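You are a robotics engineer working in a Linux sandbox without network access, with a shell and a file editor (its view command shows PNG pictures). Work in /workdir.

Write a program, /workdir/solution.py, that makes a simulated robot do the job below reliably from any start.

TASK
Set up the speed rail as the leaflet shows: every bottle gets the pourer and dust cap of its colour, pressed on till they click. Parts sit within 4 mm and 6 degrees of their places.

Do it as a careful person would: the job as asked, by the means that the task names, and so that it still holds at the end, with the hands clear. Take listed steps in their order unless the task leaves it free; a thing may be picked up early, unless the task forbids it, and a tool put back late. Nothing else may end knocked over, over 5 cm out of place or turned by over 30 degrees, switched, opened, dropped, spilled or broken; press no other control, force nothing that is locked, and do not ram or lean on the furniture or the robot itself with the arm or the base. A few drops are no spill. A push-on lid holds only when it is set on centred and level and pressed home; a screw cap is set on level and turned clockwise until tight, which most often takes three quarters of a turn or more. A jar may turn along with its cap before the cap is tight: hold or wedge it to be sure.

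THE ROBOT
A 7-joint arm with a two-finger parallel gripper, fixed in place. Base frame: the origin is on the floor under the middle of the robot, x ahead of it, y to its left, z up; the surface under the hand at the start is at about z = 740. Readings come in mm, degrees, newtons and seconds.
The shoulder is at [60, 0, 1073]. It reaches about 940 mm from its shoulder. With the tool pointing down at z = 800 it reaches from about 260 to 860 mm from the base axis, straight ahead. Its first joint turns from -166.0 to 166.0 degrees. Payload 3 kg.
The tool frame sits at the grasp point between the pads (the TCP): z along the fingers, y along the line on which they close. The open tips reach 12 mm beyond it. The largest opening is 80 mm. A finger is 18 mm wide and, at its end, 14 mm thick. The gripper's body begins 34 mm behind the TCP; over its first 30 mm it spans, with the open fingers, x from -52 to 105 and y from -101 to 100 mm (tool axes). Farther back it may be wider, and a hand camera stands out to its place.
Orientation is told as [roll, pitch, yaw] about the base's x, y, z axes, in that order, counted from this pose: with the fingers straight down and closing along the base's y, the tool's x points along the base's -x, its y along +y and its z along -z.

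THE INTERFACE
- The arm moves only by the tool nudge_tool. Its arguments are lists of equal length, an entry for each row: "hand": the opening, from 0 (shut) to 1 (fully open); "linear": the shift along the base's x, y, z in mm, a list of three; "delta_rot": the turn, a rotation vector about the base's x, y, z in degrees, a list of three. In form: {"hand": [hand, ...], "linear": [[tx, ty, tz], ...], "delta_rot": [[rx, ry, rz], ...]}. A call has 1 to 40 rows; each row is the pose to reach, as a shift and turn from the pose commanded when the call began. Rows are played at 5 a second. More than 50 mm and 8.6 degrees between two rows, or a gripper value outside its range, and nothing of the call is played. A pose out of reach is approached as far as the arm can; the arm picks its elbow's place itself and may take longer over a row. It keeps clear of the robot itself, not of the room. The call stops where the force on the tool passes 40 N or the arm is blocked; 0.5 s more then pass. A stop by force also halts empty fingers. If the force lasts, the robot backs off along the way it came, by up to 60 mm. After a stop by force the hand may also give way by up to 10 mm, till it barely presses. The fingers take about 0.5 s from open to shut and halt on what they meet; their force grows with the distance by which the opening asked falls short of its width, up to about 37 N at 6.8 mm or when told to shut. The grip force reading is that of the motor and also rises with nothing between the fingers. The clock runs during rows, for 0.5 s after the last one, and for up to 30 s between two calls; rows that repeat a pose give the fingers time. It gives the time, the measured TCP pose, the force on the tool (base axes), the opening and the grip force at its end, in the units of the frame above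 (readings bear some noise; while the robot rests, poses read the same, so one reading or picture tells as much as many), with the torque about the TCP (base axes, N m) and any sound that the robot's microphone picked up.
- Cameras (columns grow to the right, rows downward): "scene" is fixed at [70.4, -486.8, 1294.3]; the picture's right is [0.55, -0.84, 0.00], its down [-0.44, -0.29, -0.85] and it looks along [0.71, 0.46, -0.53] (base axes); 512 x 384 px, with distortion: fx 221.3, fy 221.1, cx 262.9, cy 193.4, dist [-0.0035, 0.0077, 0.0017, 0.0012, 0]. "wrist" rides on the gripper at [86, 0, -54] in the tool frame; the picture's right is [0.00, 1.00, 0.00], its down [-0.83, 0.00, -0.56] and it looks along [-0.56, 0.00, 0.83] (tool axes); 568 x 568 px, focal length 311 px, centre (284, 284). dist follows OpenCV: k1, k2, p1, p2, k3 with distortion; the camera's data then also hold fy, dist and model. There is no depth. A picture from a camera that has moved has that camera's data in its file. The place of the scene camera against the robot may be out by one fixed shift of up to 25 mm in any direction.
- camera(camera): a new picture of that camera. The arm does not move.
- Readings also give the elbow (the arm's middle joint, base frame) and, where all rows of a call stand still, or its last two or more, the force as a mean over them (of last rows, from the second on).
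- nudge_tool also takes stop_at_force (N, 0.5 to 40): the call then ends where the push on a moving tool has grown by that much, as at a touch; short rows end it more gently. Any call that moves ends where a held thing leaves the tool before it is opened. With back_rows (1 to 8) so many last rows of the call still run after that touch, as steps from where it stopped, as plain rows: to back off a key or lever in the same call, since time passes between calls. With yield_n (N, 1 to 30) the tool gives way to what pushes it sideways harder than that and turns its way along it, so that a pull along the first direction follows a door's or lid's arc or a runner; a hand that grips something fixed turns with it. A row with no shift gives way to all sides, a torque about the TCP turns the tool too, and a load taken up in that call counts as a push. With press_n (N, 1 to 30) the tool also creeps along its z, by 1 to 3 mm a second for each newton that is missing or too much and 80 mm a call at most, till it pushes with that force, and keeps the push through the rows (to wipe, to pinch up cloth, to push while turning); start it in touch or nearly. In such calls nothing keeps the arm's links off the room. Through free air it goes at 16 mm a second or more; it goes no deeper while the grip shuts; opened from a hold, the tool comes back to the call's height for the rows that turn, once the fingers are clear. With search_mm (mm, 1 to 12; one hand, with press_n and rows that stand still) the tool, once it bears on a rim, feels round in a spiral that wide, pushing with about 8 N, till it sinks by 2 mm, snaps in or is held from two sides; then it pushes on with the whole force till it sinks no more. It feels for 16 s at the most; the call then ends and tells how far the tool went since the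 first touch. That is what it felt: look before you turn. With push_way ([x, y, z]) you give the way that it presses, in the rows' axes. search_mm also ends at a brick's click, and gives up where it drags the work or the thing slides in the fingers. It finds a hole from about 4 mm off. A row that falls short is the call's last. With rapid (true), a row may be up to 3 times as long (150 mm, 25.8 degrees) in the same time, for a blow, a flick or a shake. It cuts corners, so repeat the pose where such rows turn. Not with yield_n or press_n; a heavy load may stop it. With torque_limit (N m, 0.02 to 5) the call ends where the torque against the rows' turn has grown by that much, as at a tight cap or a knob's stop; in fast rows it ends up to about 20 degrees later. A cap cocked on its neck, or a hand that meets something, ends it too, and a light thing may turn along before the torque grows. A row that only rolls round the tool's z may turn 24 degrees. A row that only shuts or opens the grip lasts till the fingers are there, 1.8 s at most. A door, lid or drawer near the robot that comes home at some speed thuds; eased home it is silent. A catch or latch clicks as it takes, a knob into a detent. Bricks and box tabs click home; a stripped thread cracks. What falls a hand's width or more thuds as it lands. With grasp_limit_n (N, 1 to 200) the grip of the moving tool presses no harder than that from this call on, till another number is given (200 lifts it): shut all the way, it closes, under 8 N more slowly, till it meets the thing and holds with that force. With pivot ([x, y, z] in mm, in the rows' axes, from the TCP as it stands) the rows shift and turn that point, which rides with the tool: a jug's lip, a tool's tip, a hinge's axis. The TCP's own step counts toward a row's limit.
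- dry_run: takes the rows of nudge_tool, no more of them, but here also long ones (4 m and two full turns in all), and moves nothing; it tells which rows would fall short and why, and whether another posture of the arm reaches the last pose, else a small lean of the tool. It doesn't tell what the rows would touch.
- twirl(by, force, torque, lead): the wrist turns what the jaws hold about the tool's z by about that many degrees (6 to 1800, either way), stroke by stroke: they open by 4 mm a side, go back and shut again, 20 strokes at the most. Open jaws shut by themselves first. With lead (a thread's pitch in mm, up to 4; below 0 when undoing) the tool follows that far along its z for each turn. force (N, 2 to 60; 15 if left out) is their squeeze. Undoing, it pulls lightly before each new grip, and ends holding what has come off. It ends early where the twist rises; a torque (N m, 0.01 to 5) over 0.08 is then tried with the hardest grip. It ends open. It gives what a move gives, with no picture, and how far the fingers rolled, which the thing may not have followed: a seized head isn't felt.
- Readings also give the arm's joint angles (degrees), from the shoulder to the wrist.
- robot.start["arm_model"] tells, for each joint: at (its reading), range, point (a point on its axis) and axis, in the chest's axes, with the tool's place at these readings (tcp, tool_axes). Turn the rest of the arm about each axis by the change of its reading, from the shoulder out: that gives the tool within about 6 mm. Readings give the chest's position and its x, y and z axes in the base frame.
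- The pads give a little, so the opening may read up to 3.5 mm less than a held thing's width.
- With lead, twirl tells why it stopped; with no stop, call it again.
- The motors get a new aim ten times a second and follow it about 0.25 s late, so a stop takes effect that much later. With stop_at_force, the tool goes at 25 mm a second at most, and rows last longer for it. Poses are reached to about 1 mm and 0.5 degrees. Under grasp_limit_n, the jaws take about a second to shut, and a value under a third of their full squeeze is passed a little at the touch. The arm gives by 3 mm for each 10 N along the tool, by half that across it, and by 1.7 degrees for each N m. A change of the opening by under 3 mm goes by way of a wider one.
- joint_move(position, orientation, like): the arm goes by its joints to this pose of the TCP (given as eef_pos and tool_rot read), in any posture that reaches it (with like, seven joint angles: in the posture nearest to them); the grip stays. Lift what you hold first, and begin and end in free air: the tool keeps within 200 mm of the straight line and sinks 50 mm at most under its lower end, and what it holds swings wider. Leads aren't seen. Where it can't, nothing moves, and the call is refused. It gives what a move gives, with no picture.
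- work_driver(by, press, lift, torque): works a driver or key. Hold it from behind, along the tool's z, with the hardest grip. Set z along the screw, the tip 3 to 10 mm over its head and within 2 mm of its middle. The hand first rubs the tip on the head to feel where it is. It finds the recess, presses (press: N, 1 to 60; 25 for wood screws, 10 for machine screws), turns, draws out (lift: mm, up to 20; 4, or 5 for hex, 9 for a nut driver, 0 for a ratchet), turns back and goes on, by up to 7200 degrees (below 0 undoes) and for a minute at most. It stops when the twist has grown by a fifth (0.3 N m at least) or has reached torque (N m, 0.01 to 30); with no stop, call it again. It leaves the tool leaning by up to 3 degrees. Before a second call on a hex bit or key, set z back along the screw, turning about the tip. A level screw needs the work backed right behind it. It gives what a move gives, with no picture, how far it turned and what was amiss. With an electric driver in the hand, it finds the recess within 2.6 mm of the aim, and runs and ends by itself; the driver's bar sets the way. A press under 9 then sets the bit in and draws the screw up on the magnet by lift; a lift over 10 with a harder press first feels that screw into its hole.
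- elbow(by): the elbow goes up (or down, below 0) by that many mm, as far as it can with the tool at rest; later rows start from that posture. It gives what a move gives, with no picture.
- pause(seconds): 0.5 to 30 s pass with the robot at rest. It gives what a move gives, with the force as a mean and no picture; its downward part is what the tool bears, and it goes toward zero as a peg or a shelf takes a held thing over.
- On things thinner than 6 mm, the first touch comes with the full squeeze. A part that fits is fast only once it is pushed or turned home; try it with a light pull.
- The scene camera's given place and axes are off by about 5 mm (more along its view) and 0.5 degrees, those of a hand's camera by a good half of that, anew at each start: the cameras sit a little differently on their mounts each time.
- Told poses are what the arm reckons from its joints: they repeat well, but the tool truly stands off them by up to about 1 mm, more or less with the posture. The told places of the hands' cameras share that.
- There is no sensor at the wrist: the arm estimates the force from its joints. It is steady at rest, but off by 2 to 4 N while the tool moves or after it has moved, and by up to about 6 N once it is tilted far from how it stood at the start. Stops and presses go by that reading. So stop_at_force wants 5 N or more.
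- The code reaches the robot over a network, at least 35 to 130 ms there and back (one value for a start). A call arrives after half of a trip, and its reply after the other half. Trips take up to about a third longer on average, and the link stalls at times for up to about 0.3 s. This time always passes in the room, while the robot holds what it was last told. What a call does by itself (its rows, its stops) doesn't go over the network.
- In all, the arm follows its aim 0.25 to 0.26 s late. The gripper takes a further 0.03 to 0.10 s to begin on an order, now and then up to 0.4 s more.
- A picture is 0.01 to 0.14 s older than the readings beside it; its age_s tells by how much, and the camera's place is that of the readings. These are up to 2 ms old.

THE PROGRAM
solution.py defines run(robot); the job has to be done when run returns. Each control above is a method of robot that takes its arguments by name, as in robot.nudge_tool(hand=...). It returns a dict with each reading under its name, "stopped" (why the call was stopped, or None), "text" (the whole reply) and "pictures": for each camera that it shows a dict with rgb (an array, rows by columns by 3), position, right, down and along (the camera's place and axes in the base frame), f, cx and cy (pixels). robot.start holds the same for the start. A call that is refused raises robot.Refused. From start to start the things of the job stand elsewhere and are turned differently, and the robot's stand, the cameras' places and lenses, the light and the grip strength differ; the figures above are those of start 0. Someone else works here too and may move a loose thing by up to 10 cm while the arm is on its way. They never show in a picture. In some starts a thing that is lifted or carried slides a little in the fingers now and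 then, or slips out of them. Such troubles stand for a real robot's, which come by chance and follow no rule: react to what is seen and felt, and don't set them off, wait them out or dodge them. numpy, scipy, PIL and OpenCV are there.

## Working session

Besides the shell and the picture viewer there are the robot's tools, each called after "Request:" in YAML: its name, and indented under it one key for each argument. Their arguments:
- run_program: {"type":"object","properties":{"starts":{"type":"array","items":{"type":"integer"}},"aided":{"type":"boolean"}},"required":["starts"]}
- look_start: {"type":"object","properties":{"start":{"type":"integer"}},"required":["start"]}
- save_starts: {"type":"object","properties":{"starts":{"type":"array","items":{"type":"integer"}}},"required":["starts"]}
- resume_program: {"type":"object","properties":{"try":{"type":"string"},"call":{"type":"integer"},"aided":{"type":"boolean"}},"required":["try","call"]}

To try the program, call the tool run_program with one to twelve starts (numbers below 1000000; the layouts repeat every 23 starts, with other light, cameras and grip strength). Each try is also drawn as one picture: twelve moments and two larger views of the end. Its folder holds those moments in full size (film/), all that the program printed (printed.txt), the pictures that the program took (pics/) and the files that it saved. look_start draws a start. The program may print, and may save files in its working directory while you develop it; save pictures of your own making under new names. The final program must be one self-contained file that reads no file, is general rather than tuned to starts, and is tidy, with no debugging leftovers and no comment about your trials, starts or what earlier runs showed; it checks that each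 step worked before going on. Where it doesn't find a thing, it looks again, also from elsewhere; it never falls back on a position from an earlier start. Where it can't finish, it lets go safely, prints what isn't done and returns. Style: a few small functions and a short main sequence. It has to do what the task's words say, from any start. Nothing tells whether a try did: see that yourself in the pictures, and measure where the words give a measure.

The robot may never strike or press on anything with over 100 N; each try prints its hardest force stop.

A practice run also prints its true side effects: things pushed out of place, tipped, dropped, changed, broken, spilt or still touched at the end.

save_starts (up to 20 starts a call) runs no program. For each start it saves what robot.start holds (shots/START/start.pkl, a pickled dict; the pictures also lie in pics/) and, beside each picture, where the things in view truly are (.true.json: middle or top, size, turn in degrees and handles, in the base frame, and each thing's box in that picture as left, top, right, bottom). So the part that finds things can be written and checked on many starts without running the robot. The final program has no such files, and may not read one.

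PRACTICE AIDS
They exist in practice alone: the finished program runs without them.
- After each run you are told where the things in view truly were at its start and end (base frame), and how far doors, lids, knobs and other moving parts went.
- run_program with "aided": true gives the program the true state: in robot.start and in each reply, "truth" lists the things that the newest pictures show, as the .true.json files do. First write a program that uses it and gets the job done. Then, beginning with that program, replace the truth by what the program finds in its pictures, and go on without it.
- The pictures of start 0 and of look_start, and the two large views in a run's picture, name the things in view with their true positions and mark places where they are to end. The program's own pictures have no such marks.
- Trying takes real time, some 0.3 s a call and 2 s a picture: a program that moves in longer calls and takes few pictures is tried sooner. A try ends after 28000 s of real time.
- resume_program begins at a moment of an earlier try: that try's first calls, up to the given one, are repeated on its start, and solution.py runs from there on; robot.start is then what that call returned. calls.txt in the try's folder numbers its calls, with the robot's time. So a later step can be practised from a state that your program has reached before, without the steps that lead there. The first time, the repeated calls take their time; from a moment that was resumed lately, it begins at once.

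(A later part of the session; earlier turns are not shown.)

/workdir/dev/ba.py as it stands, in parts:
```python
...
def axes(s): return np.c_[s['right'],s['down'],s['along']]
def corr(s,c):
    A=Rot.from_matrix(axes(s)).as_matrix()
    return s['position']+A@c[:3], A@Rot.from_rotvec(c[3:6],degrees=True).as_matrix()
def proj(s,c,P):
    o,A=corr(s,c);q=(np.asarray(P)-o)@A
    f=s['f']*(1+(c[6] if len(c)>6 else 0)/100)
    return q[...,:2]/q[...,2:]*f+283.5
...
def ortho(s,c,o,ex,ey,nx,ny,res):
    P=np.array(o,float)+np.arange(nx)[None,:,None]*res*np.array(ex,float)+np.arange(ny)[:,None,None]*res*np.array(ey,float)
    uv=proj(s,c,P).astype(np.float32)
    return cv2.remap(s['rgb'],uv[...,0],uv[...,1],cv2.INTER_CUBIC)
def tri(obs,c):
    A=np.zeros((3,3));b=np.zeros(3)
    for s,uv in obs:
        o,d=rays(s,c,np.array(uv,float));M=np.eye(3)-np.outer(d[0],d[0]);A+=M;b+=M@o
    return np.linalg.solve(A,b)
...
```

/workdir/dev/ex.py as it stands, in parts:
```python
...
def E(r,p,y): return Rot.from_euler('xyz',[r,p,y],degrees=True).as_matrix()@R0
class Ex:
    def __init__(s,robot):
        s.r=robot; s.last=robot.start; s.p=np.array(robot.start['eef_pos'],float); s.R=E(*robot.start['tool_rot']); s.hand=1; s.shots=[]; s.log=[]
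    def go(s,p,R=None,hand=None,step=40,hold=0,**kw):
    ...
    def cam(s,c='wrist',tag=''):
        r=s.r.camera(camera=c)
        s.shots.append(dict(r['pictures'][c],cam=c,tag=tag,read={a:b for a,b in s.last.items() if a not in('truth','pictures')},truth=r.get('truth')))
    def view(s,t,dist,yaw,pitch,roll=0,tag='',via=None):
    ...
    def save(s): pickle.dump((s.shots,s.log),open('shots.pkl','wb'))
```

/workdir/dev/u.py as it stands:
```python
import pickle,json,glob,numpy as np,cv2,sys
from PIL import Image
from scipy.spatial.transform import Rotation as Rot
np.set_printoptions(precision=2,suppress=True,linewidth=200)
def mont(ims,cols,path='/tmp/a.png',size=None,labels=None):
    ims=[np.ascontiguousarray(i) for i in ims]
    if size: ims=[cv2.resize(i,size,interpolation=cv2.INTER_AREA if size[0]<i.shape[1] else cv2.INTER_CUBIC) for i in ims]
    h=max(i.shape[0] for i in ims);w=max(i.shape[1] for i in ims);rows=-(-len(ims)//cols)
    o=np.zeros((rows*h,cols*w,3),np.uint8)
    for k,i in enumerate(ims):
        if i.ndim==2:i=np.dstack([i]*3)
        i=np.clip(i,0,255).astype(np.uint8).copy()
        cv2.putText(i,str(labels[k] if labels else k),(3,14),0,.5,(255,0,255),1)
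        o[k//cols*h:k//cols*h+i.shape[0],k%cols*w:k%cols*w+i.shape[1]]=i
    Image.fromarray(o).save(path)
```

View /tmp/a.png

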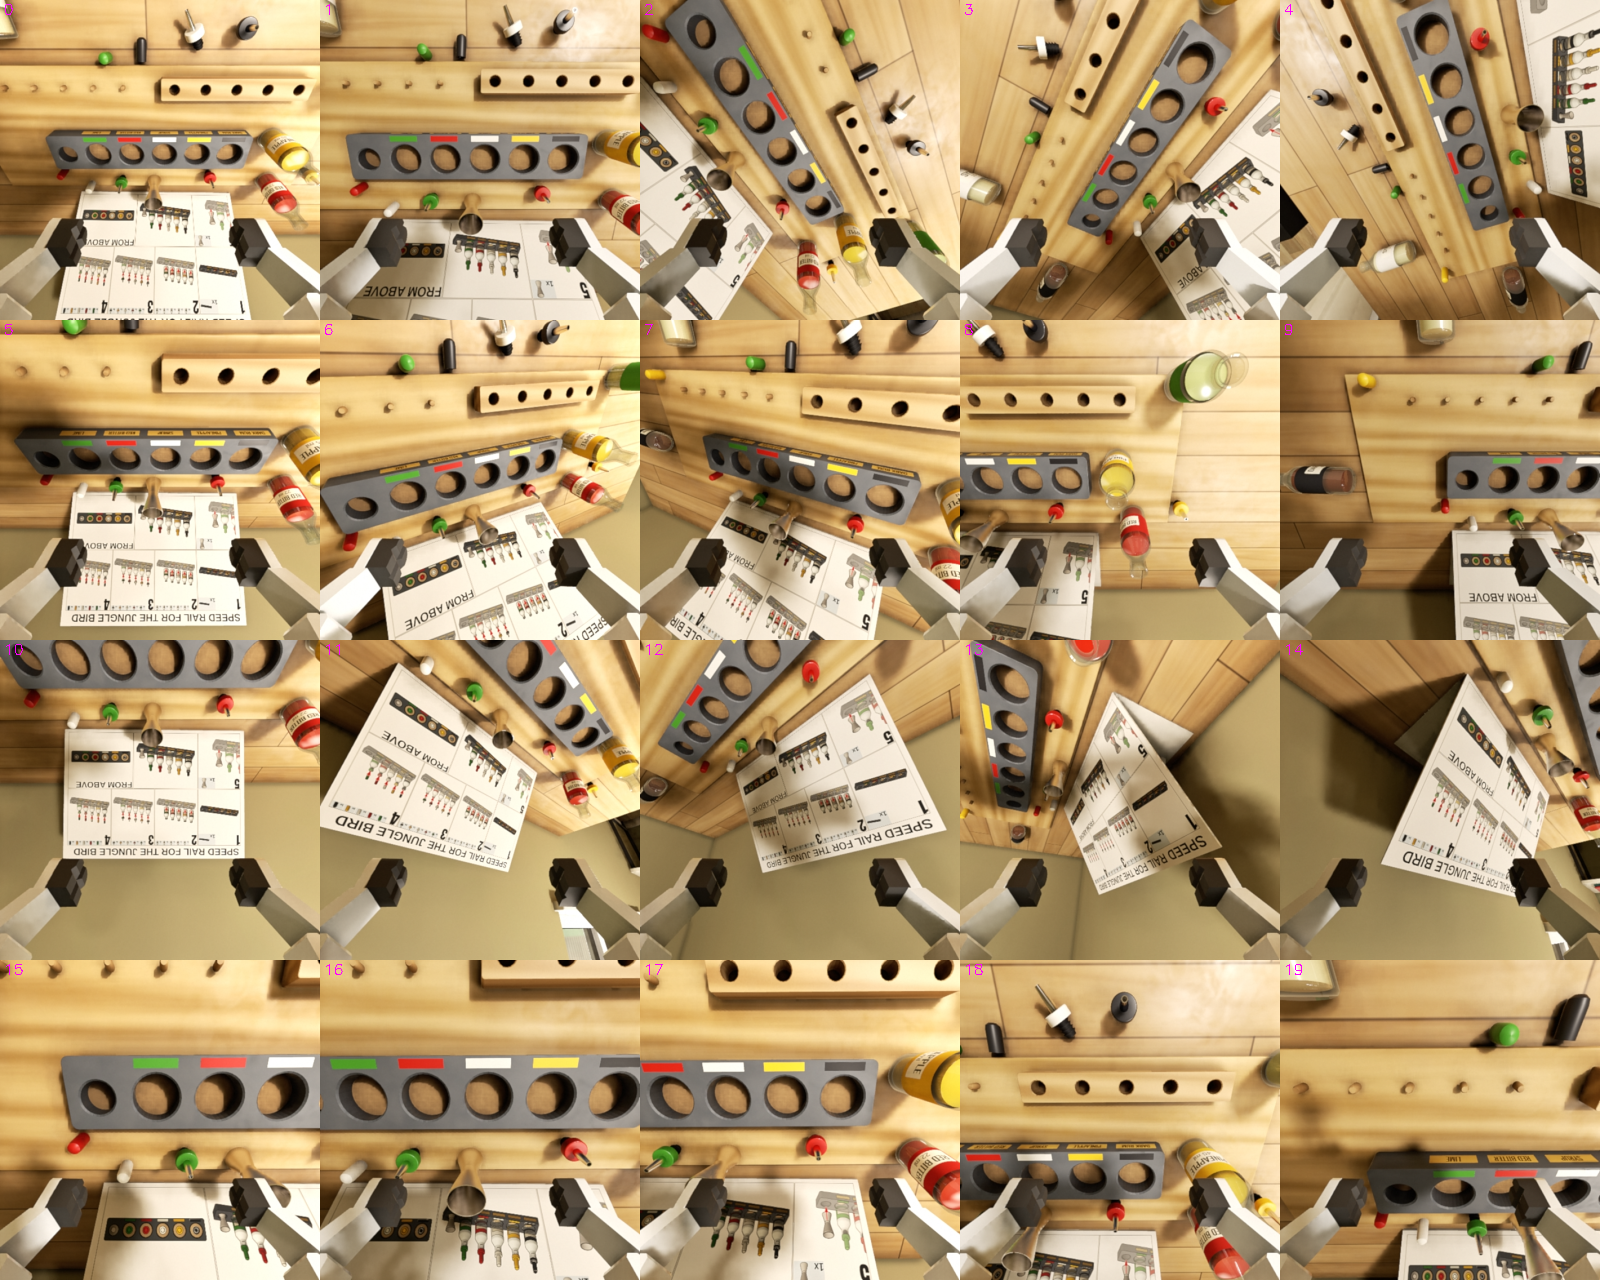

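```bash
cd /workdir; cat > t.py <<'E'
import sys;sys.path.insert(0,'dev')
from ba import *
S,L=pickle.load(open('runs/004_start1/shots.pkl','rb'))
W=[s for s in S if s['cam']=='wrist'];c=np.load('dev/c1.npy')
def zfit(x0,x1,y0,y1,zs,idx):
    sc=[]
    for z in zs:
        I=[cv2.cvtColor(ortho(W[i],c,[x0,y0,z],[0,1,0],[1,0,0],int((y1-y0)*2),int((x1-x0)*2),.5),cv2.COLOR_RGB2GRAY).astype(float) for i in idx]
        I=[i-cv2.GaussianBlur(i,(0,0),5) for i in I];I=np.array([i/i.std() for i in I]);sc.append(I.var(0).mean())
    return zs[np.argmin(sc)],min(sc)
k=568/320
print('leaf',tri([(W[10],np.array([65,730-640])*k),(W[11],np.array([402-320,663-640])*k),(W[14],np.array([1467-1280,674-640])*k)],c),
 tri([(W[10],np.array([243,730-640])*k),(W[12],np.array([868-640,674-640])*k),(W[13],np.array([1114-960,692-640])*k)],c),
 tri([(W[11],np.array([508-320,871-640])*k),(W[12],np.array([946-640,830-640])*k),(W[13],np.array([1222-960,847-640])*k)],c),
 tri([(W[12],np.array([763-640,872-640])*k),(W[13],np.array([1098-960,894-640])*k),(W[14],np.array([1381-1280,864-640])*k)],c))
print('rail',zfit(625,700,-190,150,np.arange(775,800,.5),[0,1,2,3,5,6,7]))
print('block',zfit(525,555,20,100,np.arange(760,790,.5),[0,1,2,3,4,5,6,7]))
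print('board',zfit(480,500,-200,-110,np.arange(740,760,.5),[0,1,3,4,7,9]))
print('table',zfit(455,470,-200,-120,np.arange(730,750,.5),[0,1,3,4,7,9,19,25]))
print('floor',zfit(650,690,-130,-10,np.arange(745,765,.5),[1,15,16,2,3,4]))
def grid(im,x0,y0,res,step=20):
    im=im.copy()
    for y in range(int(np.ceil(y0/step))*step,int(y0+im.shape[1]*res),step):
        u=int(round((y-y0)/res));im[::4,min(u,im.shape[1]-1)]=(0,255,255);cv2.putText(im,str(y),(u+1,10),0,.33,(0,0,255),1)
    for x in range(int(np.ceil(x0/step))*step,int(x0+im.shape[0]*res),step):
        u=int(round((x-x0)/res));im[min(u,im.shape[0]-1),::4]=(0,255,255);cv2.putText(im,str(x),(0,u-1),0,.33,(0,0,255),1)
    return im
z=zfit(625,700,-190,150,np.arange(775,800,.5),[0,1,2,3,5,6,7])[0]
a=grid(ortho(W[1],c,[600,-250,z],[0,1,0],[1,0,0],1500,420,.3),600,-250,.3)
z=zfit(525,555,20,100,np.arange(760,790,.5),[0,1,2,3,4,5,6,7])[0]
b=grid(ortho(W[18],c,[500,-70,z],[0,1,0],[1,0,0],1500,300,.25),500,-70,.25)
d=grid(np.c_['1',ortho(W[9],c,[470,-420,750],[0,1,0],[1,0,0],750,620,.55),ortho(W[8],c,[470,-420+750*.55,750],[0,1,0],[1,0,0],750,620,.55)],470,-420,.55,40)
Image.fromarray(np.vstack([a,b,d])).save('/tmp/a.png')
E
python3 t.py
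```

```text
leaf [ 809.1 -218.6  745.7] [818.32 198.1  740.65] [ 966.49  197.01 1004.53] [ 958.12 -222.31 1005.17]
rail (np.float64(781.0), np.float64(0.37243826136671154))
block (np.float64(774.0), np.float64(0.08257472532253853))
board (np.float64(749.5), np.float64(0.14943221713082444))
table (np.float64(739.5), np.float64(0.047694367206608114))
floor (np.float64(761.0), np.float64(0.5749921153120533))
```

View /tmp/a.png

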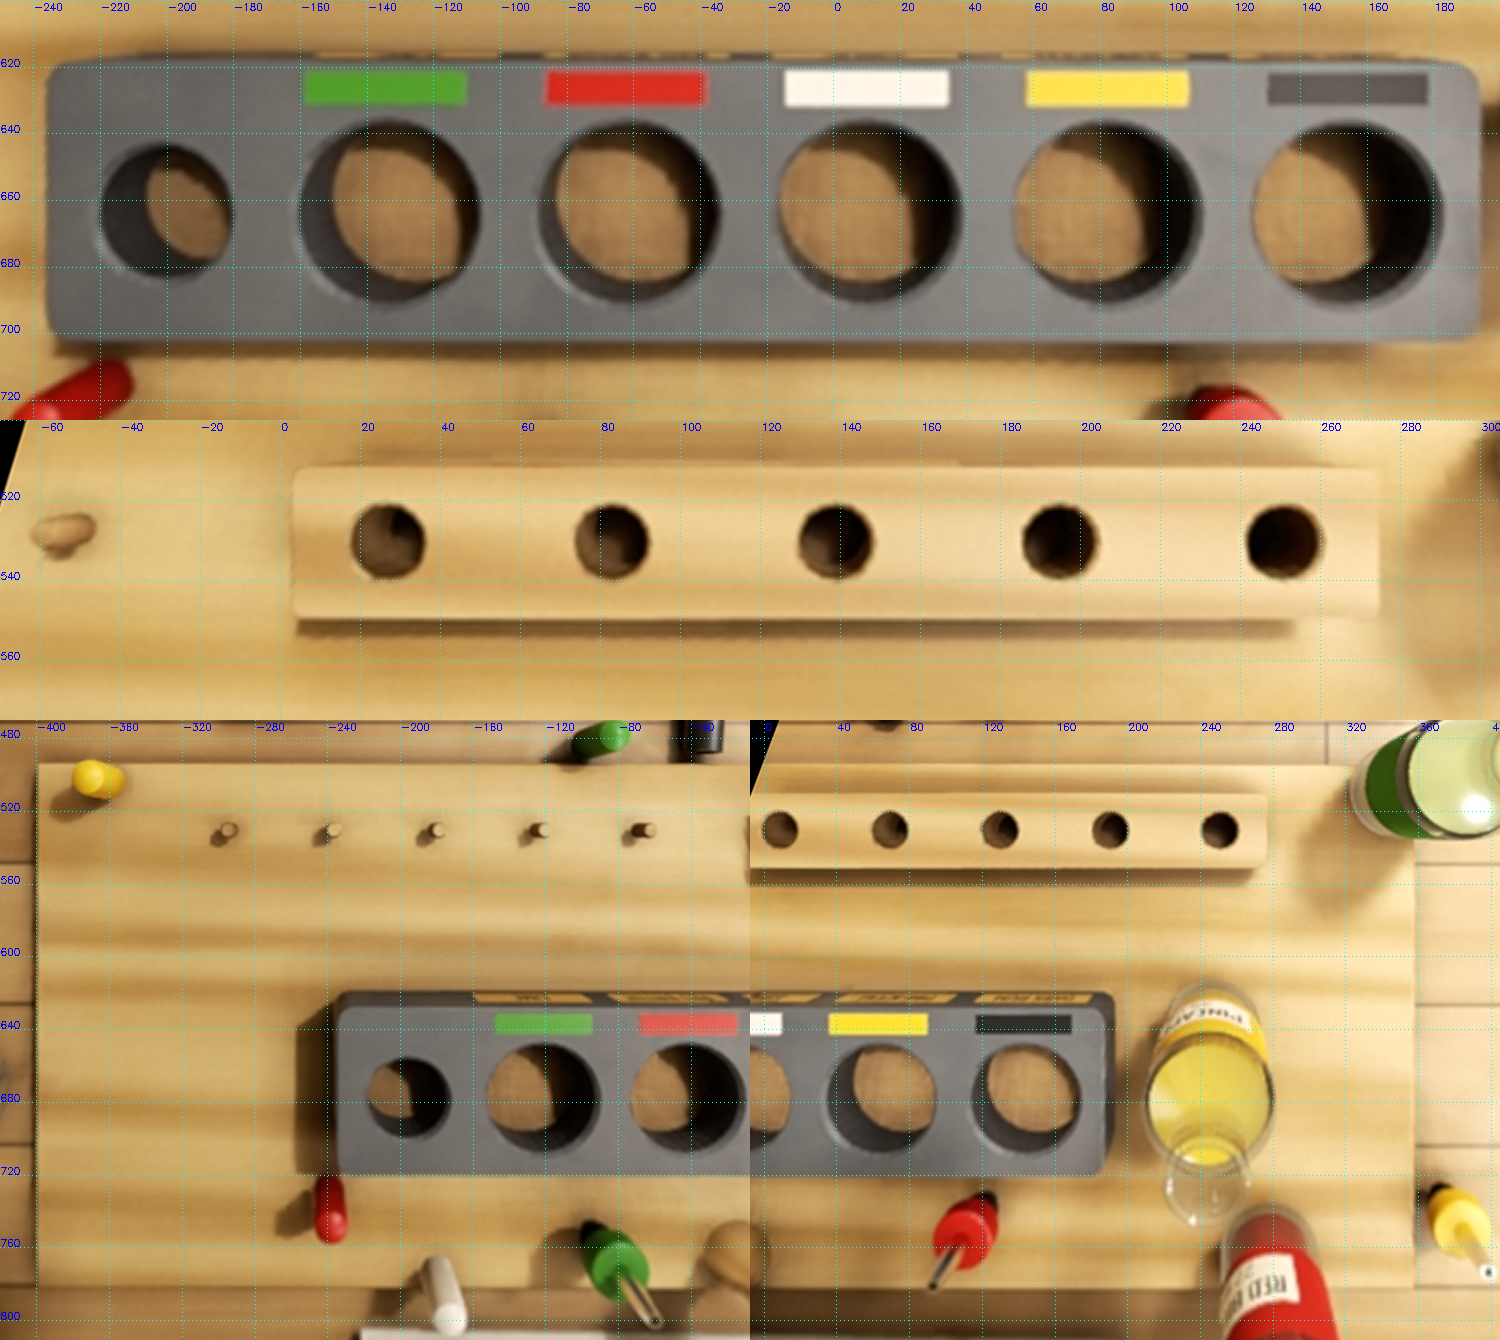

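```bash
cd /workdir; cat >> dev/ba.py <<'E'
def grid(im,x0,y0,res,step=20):
    im=im.copy()
    for y in range(int(np.ceil(y0/step))*step,int(y0+im.shape[1]*res),step):
        u=int(round((y-y0)/res));im[::4,min(u,im.shape[1]-1)]=(0,255,255);cv2.putText(im,str(y),(u+1,10),0,.33,(0,0,255),1)
    for x in range(int(np.ceil(x0/step))*step,int(x0+im.shape[0]*res),step):
        u=int(round((x-x0)/res));im[min(u,im.shape[0]-1),::4]=(0,255,255);cv2.putText(im,str(x),(0,u-1),0,.33,(0,0,255),1)
    return im
E
cat > t.py <<'E'
import sys;sys.path.insert(0,'dev')
from ba import *
S,L=pickle.load(open('runs/004_start1/shots.pkl','rb'))
W=[s for s in S if s['cam']=='wrist'];c=np.load('dev/c1.npy')
PROF=dict(bottle=[(0,22),(3,25.2),(30,25.4),(80,25.4),(92,25.2),(116,12),(137,12),(138,13),(145,13)],
 pourer=[(0,7),(20,9),(20,14.5),(31,14.5),(31,5.2),(60,3)],cap=[(0,9),(28,9),(33,6.5),(35,3)],jigger=[(0,18),(33,8.5),(37,8.5),(83,20.5)])
def show(s,kind,cen,a,z=5,half=50):
    a=np.array(a,float);a/=np.linalg.norm(a);pr=PROF[kind];foot=np.array(cen)-a*pr[-1][0]/2
    u=np.cross(a,[.3,.5,.1]);u/=np.linalg.norm(u);v=np.cross(a,u);t=np.linspace(0,6.283,40)[:,None]
    m=proj(s,c,cen);z=500/(2*half)
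    im=cv2.warpAffine(s['rgb'],np.array([[z,0,250-z*m[0]],[0,z,250-z*m[1]]]),(500,500),flags=cv2.INTER_CUBIC)
    for h,r in pr:
        for p in (proj(s,c,foot+a*h+r*(np.cos(t)*u+np.sin(t)*v))-m)*z+250: cv2.circle(im,(int(round(p[0])),int(round(p[1]))),1,(0,120,255),-1)
    return im
k=568/500
tip=tri([(W[20],np.array([323,114])*k),(W[21],np.array([362,222])*k),(W[22],np.array([211,109])*k),(W[23],np.array([76,182])*k)],c);print(tip)
cen=np.array([443,56,757.]);a=tip-cen;print(a,np.linalg.norm(a),np.degrees(np.arctan2(a[1],a[0])))
ang=lambda d,e=0:[np.cos(np.radians(d)),np.sin(np.radians(d)),e]
mont([show(W[22],'pourer',cen,a,half=110),show(W[23],'pourer',[441,137,770],[0,0,1],half=90),show(W[20],'cap',[469,-30,749],ang(177),half=60),
 show(W[25],'bottle',[381,-257,765],ang(186,-.015),half=170),show(W[27],'bottle',[508,349,822.5],[0,0,1],half=160),show(W[10],'jigger',[763,-13,791.5],[0,0,1],half=55)],3)
E
python3 t.py
```

```text
[419.2   40.07 766.87]
[-23.8  -15.93   9.87] 30.29497388008852 -146.20878048201033
```

View /tmp/a.png

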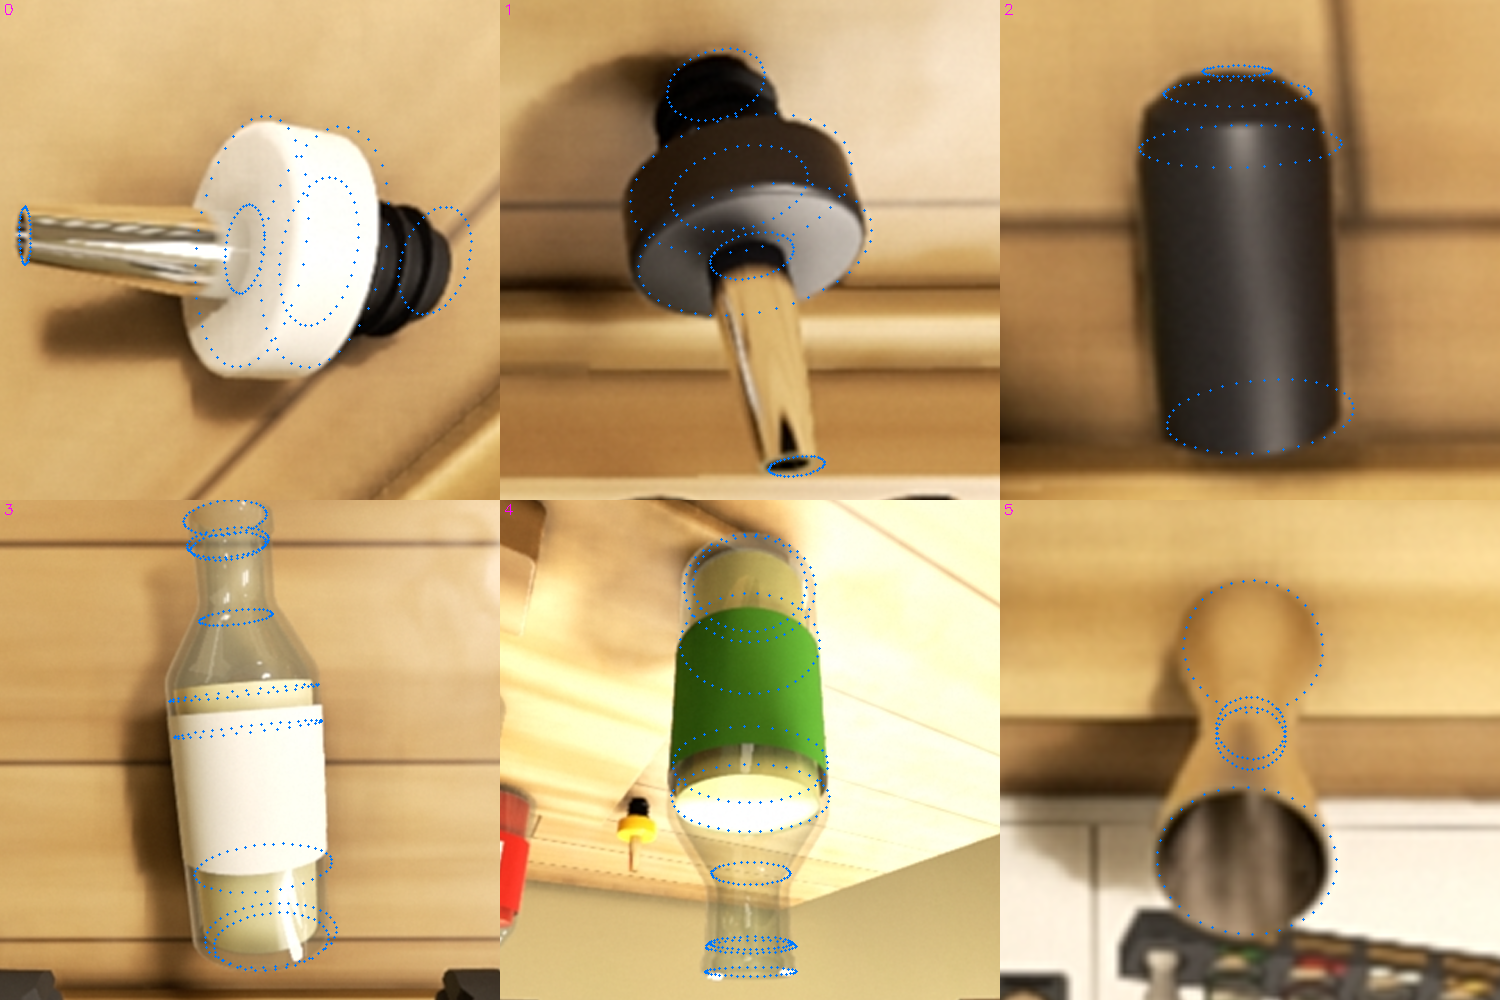

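```bash
cd /workdir; cat > solution.py <<'E'
import sys; sys.path.insert(0,'/workdir/dev')
from ex import *
STD={'stopped','text','t','eef_pos','tool_rot','wrist_force','moment','grip_width','finger_force','joint angles','elbow',"joints allow a turn about the tool's z of",'chest position','chest axes','truth','pictures'}
def run(robot):
    x=Ex(robot); f=open('log.txt','w')
    def P(n,r): print(n,r['eef_pos'],r['wrist_force'],r['grip_width'],r['finger_force'],r['stopped'],{k:v for k,v in r.items() if k not in STD},file=f,flush=True)
    def pick(p,yaw,op,up):
        x.go([*x.p[:2],up]); x.go([*p[:2],up],E(0,0,yaw),op); P('at',x.go(p,step=20,hold=2)); P('shut',x.go(p,hand=0,hold=3)); P('up',x.go([*p[:2],up],step=20,hold=3)); x.cam()
    def put(p,z1,up,force,op,step=2):
        x.go([*p[:2],up],E(0,0,0)); P('over',x.go(p,hold=3)); x.cam()
        z=p[2]
        while z>z1:
            z-=step; r=x.go([*p[:2],z],hold=1); P(f'  {z}',r)
            if r['stopped'] or r['wrist_force'][2]>force: break
        x.cam(); P('open',x.go(x.p,hand=op,hold=2)); x.go(x.p+[0,0,40]); x.cam(); x.go([*p[:2],up])
    pick([637,248,877],0,.7,1000); put([663.5,83,915],868,1000,12,.7,4)
    pick([735,377,771],70,.6,1000); put([663.5+2,83,935],895,1000,30,.6)
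    pick([504,-359,775],0,.5,1000); put([663.5+2,83,968],925,1000,30,.5)
    x.go([450,400,1050],E(0,0,0),1)
    sc=robot.start['pictures']['scene']; a=sc['along']
    for y,z in [(-a,np.cross([1,0,0],-a)*-1)]:
        z=z/np.linalg.norm(z); z=z if z[2]<0 else -z
        R=np.c_[np.cross(y,z),y,z]
        for hand in (1,0):
            x.go(sc['position']+a*270+R@[-20,0,60],R,hand,hold=3);x.cam('scene')
        R2=R@Rot.from_euler('z',-90,degrees=True).as_matrix()
        for hand in (1,0):
            x.go(sc['position']+a*230+R2@[0,0,40],R2,hand,hold=3);x.cam('scene')
    x.save()
E
```

```text
(no output)
```

Request:
run_program:
  starts: [1]
  aided: true

```text
start 1: the program ran to its end; ended at 111 s after 86 calls; force stops 1, the hardest at 40 N; side effects: none; picture: runs/005_start1/film.png
truly, at the start (base frame, mm): small rum bottle middle [669.0, -491.0, 765.0], turned 0.0 degrees; small pineapple bottle middle [637.0, 248.0, 822.0], turned -66.0 degrees; small syrup bottle middle [381.0, -257.0, 765.0], turned -84.0 degrees; small bitter bottle middle [758.0, 279.0, 822.0], turned -40.0 degrees; small lime bottle middle [508.0, 349.0, 822.0], turned 160.0 degrees; short jigger middle [763.0, -13.0, 791.0], turned 25.0 degrees; black pourer middle [441.0, 137.0, 770.0], turned 109.0 degrees; black dust cap middle [469.0, -30.0, 749.0], turned 87.0 degrees; yellow pourer middle [735.0, 377.0, 770.0], turned 118.0 degrees; yellow dust cap middle [504.0, -359.0, 768.0], turned 76.0 degrees; white pourer middle [443.0, 56.0, 757.0], turned 81.0 degrees; white dust cap middle [773.0, -179.0, 768.0], turned 116.0 degrees; red pourer middle [734.0, 124.0, 780.0], turned 24.0 degrees; red dust cap middle [728.0, -238.0, 768.0], turned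 56.0 degrees; green pourer middle [750.0, -94.0, 780.0], turned 66.0 degrees; green dust cap middle [481.0, -92.0, 758.0], turned 127.0 degrees
truly, at the end (base frame, mm): small bitter bottle middle [758.0, 279.0, 822.0], turned -40.0 degrees; small lime bottle middle [508.0, 349.0, 822.0], turned 160.0 degrees; black pourer middle [441.0, 137.0, 770.0], turned 109.0 degrees
rist_force: [-2.0, 0.1, 13.3]
moment: [-0.18, 0.24, -0.07]
grip_width: 28.9
finger_force: 24.7
joint angles: [4.1, 22.1, 3.9, 113.1, -1.9, 44.6, 9.0]
elbow: [254.0, 20.0, 1335.0]
joints allow a turn about the tool's z of: [140.0, -250
STOP [665.5, 83, 905] t: 58.4
eef_pos: [666.4, 83.2, 912.6]
tool_rot: [0.3, -0.8, 0.1]
wrist_force: [-3.0, 1.3, 26.1]
moment: [-0.14, 0.15, -0.01]
grip_width: 28.9
finger_force: 24.8
joint angles: [4.1, 22.0, 3.9, 113.8, -1.8, 43.5, 8.8]
elbow: [253.8, 19.1, 1335.0]
joints allow a turn about the tool's z of: [140.0, -250
STOP [665.5, 83, 903] t: 59.4
eef_pos: [667.1, 83.4, 909.8]
tool_rot: [0.2, -0.7, 0.2]
wrist_force: [1.0, 0.5, 1.8]
moment: [-0.2, 0.31, -0.12]
grip_width: 28.7
finger_force: 24.9
joint angles: [4.1, 22.3, 3.8, 113.7, -2.0, 43.3, 8.9]
elbow: [255.1, 20.0, 1334.1]
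joints allow a turn about the tool's z of: [140.0, -250.0]
STOP [665.5, 83, 1000] t: 79.3
eef_pos: [646.5, 31.5, 999.1]
tool_rot: [-0.2, 0.1, -0.2]
wrist_force: [-0.7, 0.6, 1.6]
moment: [-0.05, 0.01, 0.05]
grip_width: 0.0
finger_force: 19.9
joint angles: [0.8, 11.1, 2.5, 115.3, -0.9, 53.8, 3.9]
elbow: [200.9, 6.1, 1367.0]
joints allow a turn about the tool's z of: [120.0, -210.0]
STOP [665.5, 83, 950] t: 90.5
eef_pos: [665.3, 80.6, 954.5]
tool_rot: [-0.2, -0.1, -0.2]
wrist_force: [-1.0, -0.5, 7.6]
moment: [0.11, 0.21, -0.07]
grip_width: 0.0
finger_force: 19.3
joint angles: [3.9, 18.2, 4.0, 112.3, -1.9, 49.5, 9.1]
elbow: [236.0, 18.1, 1348.1]
joints allow a turn about the tool's z of: [120.0, -250
STOP [665.5, 83, 948] t: 91.5
eef_pos: [666.7, 82.3, 954.6]
tool_rot: [-0.1, -0.4, -0.3]
wrist_force: [-0.9, -0.8, 20.5]
moment: [0.01, 0.35, -0.14]
grip_width: 0.0
finger_force: 19.6
joint angles: [4.0, 18.3, 4.0, 112.2, -1.9, 49.2, 9.3]
elbow: [236.9, 18.1, 1347.0]
joints allow a turn about the tool's z of: [120.0, -25
STOP [665.5, 83, 946] t: 92.6
eef_pos: [667.1, 82.8, 954.6]
tool_rot: [0.0, -0.8, -0.3]
wrist_force: [-3.7, -2.3, 35.6]
moment: [0.02, 0.29, -0.16]
grip_width: 0.0
finger_force: 20.1
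joint angles: [4.0, 18.3, 4.0, 112.3, -1.9, 48.7, 9.3]
elbow: [236.9, 18.1, 1347.0]
joints allow a turn about the tool's z of: [120.0, -250
STOP [667.1  82.8 994.6] t: 96.5
eef_pos: [663.9, 84.0, 974.9]
tool_rot: [-0.3, 0.2, -0.3]
wrist_force: [0.8, -0.2, 0.6]
moment: [0.07, 0.08, -0.08]
grip_width: 40.0
finger_force: 0.2
joint angles: [4.2, 16.5, 4.1, 111.4, -1.8, 52.4, 9.5]
elbow: [228.1, 18.0, 1353.1]
joints allow a turn about the tool's z of: [110.0, -250.0
```

```bash
cd /workdir; cut -c1-260 runs/005_start1/log.txt; cat > t.py <<'E'
import sys;sys.path.insert(0,'dev')
from u import *
S,L=pickle.load(open('runs/005_start1/shots.pkl','rb'))
mont([s['rgb'][200:,100:468] for s in S if s['cam']=='wrist'],4)
E
python3 t.py
```

```text
at [637.2, 247.8, 876.8] [1.7, 2.8, 0.7] 56.0 0.1 None {'mean force': [1.32, 2.03, 0.78]}
shut [638.0, 247.8, 881.0] [-0.4, -1.1, 5.9] 26.4 24.3 None {'mean force': [0.62, 0.08, 4.95]}
up [637.0, 248.2, 1000.0] [0.2, 0.6, -4.3] 26.0 23.5 None {'mean force': [0.64, 0.25, -3.78]}
over [663.2, 83.1, 914.6] [2.0, -0.7, -0.3] 26.0 23.7 None {'mean force': [1.31, -0.8, -0.99]}
  911 [663.4, 83.0, 910.7] [-0.4, 0.2, -0.9] 26.0 23.7 None {}
  907 [663.7, 83.1, 906.7] [-2.3, -1.4, -1.6] 26.0 23.5 None {}
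  903 [663.6, 82.8, 902.8] [-0.9, 0.7, -0.7] 26.0 23.1 None {}
  899 [663.9, 83.0, 898.5] [0.9, 0.3, -0.4] 26.0 24.2 None {}
  895 [663.6, 83.3, 894.7] [-0.1, -0.5, -1.8] 26.0 24.1 None {}
  891 [663.7, 82.9, 890.8] [0.8, -0.5, -1.0] 26.0 23.8 None {}
  887 [663.9, 82.8, 889.9] [2.4, 0.3, 4.9] 26.0 23.4 None {}
  883 [664.5, 83.1, 889.8] [-2.1, 0.0, 12.4] 26.0 23.4 None {}
open [664.3, 83.0, 889.9] [0.0, 0.0, 1.9] 56.0 0.0 None {'mean force': [-0.39, -0.05, 1.67]}
at [735.0, 377.4, 771.4] [0.8, 0.6, 2.4] 48.0 0.0 None {'mean force': [1.0, 0.34, 1.43]}
shut [735.1, 377.4, 771.4] [0.3, -0.3, 1.8] 28.9 24.8 None {'mean force': [0.3, -0.19, 2.06]}
up [735.3, 377.2, 1000.5] [0.5, -0.2, 0.0] 28.9 24.4 None {'mean force': [0.39, -0.35, 0.11]}
over [665.7, 82.5, 935.0] [-0.7, 0.1, -0.1] 28.9 24.8 None {'mean force': [-0.46, 0.34, 0.45]}
  933 [665.8, 82.6, 933.0] [1.3, 0.5, 2.0] 28.9 24.8 None {}
  931 [665.6, 82.6, 931.0] [0.1, 0.2, 1.0] 28.9 25.7 None {}
  929 [665.8, 82.6, 929.1] [-0.1, 0.3, 1.1] 28.9 25.5 None {}
  927 [665.7, 82.9, 926.8] [-0.8, 1.3, 0.9] 28.9 25.5 None {}
  925 [665.5, 82.8, 924.7] [1.4, 0.3, 2.9] 28.9 24.9 None {}
  923 [665.6, 82.9, 923.4] [1.1, 1.7, 2.7] 28.9 25.6 None {}
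  921 [665.4, 82.8, 921.3] [1.4, 1.5, 1.6] 28.9 25.1 None {}
  919 [665.5, 83.0, 919.2] [0.0, 1.3, -0.2] 28.9 24.9 None {}
  917 [665.7, 83.0, 917.3] [-1.0, 0.4, 0.0] 28.9 25.1 None {}
  915 [665.5, 83.0, 915.1] [-0.4, -1.3, 0.8] 28.9 25.4 None {}
  913 [665.6, 83.3, 914.3] [0.2, 0.8, 3.2] 28.9 24.5 None {}
  911 [666.1, 83.1, 913.6] [-0.2, 0.4, 5.4] 28.9 24.9 None {'heard': 'snap'}
  909 [666.3, 83.1, 913.7] [-0.8, 0.3, 9.0] 28.9 24.9 None {}
  907 [667.0, 83.3, 913.7] [-2.0, 0.1, 13.3] 28.9 24.7 None {}
  905 [666.4, 83.2, 912.6] [-3.0, 1.3, 26.1] 28.9 24.8 None {}
  903 [667.1, 83.4, 909.8] [1.0, 0.5, 1.8] 28.7 24.9 stopped in row 2: the force on the tool passed its limit at 40 N (the readings are from after the stop); the commanded pose is now the measured one {'stops so far': '1, the hardest at 40 N', 'stopped in row 
open [667.1, 83.4, 909.6] [0.8, 1.2, 0.6] 47.7 0.1 None {'mean force': [1.13, 1.09, 0.52], 'stops so far': '1, the hardest at 40 N'}
at [504.1, -359.2, 774.7] [1.4, 0.1, 2.4] 39.6 0.1 None {'mean force': [1.22, 0.23, 1.54], 'stops so far': '1, the hardest at 40 N'}
shut [504.1, -359.2, 774.8] [1.2, -0.5, 1.8] 17.2 25.2 None {'mean force': [1.21, -0.19, 1.89], 'stops so far': '1, the hardest at 40 N'}
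up [504.0, -358.5, 999.6] [-0.5, 1.1, 0.2] 17.3 25.1 None {'mean force': [-0.53, 1.43, 0.3], 'stops so far': '1, the hardest at 40 N'}
over [664.5, 80.6, 968.3] [1.3, -1.3, -0.2] 0.0 19.5 None {'mean force': [1.59, 0.06, 0.22], 'stops so far': '1, the hardest at 40 N'}
  966 [664.4, 80.7, 966.3] [1.0, 0.7, 0.2] 0.0 20.0 None {'stops so far': '1, the hardest at 40 N'}
  964 [664.6, 80.6, 964.3] [0.0, 0.4, 0.7] 0.0 19.6 None {'stops so far': '1, the hardest at 40 N'}
  962 [664.6, 80.6, 962.4] [0.3, 0.3, 1.8] 0.0 19.5 None {'stops so far': '1, the hardest at 40 N'}
  960 [664.7, 80.5, 960.2] [0.9, 0.7, 1.6] 0.0 19.6 None {'stops so far': '1, the hardest at 40 N'}
  958 [664.7, 80.5, 958.0] [-1.2, -0.1, 1.1] 0.0 19.6 None {'stops so far': '1, the hardest at 40 N'}
  956 [664.9, 80.6, 956.3] [-0.8, 0.5, 2.4] 0.0 19.5 None {'stops so far': '1, the hardest at 40 N'}
  954 [664.9, 80.5, 954.5] [1.2, -0.4, 2.0] 0.0 19.4 None {'stops so far': '1, the hardest at 40 N'}
  952 [665.0, 80.5, 954.5] [0.3, -1.2, 4.7] 0.0 19.1 None {'stops so far': '1, the hardest at 40 N'}
  950 [665.3, 80.6, 954.5] [-1.0, -0.5, 7.6] 0.0 19.3 None {'stops so far': '1, the hardest at 40 N'}
  948 [666.7, 82.3, 954.6] [-0.9, -0.8, 20.5] 0.0 19.6 None {'stops so far': '1, the hardest at 40 N'}
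  946 [667.1, 82.8, 954.6] [-3.7, -2.3, 35.6] 0.0 20.1 None {'stops so far': '1, the hardest at 40 N'}
open [667.5, 82.9, 954.8] [1.3, 1.6, 0.8] 40.0 0.0 None {'mean force': [0.67, 2.19, 0.74], 'stops so far': '1, the hardest at 40 N'}
```

View /tmp/a.png

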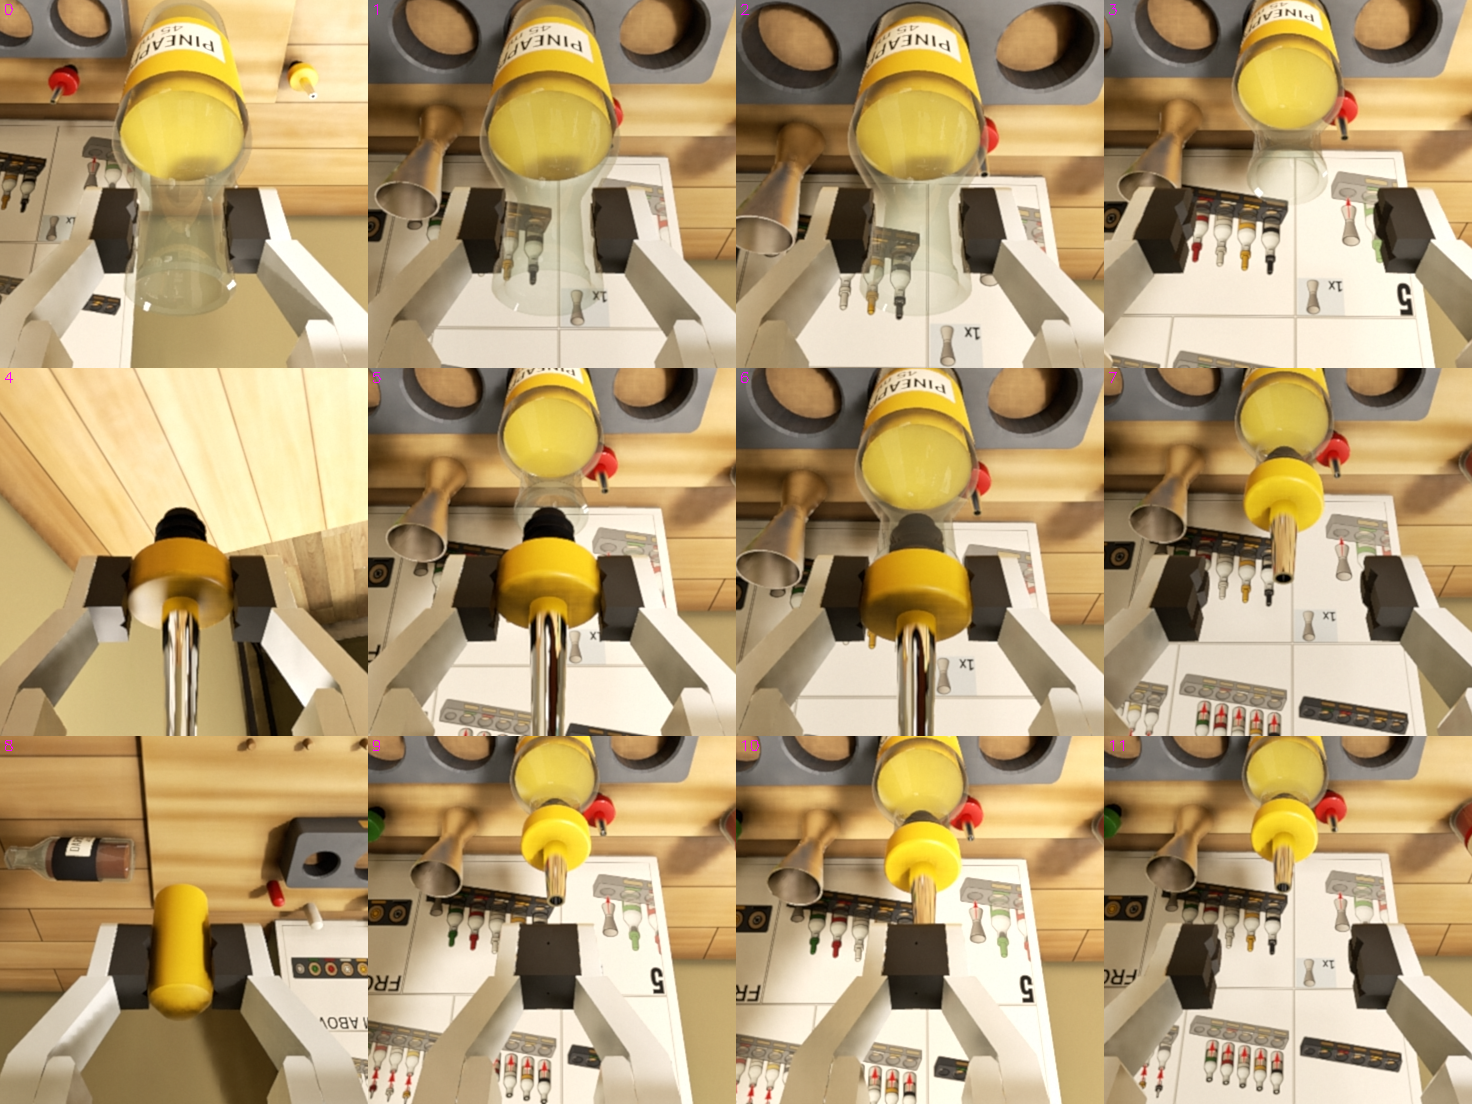

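```bash
cd /workdir; cat > t.py <<'E'
import sys;sys.path.insert(0,'dev')
from ba import *
from ex import E
S,L=pickle.load(open('runs/005_start1/shots.pkl','rb'))
for p,R,r in L:
    if r['stopped'] or 'heard' in r: print(p,r['t'],r['stopped'],r.get('heard'),r['grip_width'])
o=[]
for k,s in enumerate([s for s in S if s['cam']=='scene']):
    r=s['read'];R=E(*r['tool_rot']);p=np.array(r['eef_pos']);res=.4
    g=np.stack(np.meshgrid(np.arange(700)*res-140,np.arange(600)*res-210),-1)
    P=p+g[...,:1]*R[:,0 if k<2 else 1]+g[...,1:]*R[:,2]
    q=(P-s['position'])@axes(s);uv=cv2.projectPoints(q.reshape(-1,3),np.zeros(3),np.zeros(3),np.array([[s['f'],0,s['cx']],[0,s['fy'],s['cy']],[0,0,1]]),np.array(s['dist'],float))[0].reshape(600,700,2).astype(np.float32)
    print(R.T@(s['position']-p))
    o.append(grid(cv2.remap((255*(s['rgb']/255)**.6).astype(np.uint8),uv[...,0],uv[...,1],cv2.INTER_CUBIC),-210,-140,res))
mont(o,2)
E
python3 t.py
```

```text
[665.5  83.  911. ] 55.3 None snap 28.9
[665.5  83.  903. ] 59.4 stopped in row 2: the force on the tool passed its limit at 40 N (the readings are from after the stop); the commanded pose is now the measured one None 28.7
[ 665.5   83.  1000. ] 79.3 stopped in row 12: the held thing left the tool; the commanded pose is now the measured one thud 0.0
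[ 19.42 270.09 -58.05]
[ 19.22 270.12 -57.96]
[-230.27   -0.03  -37.5 ]
[-229.98    0.02  -37.9 ]
```

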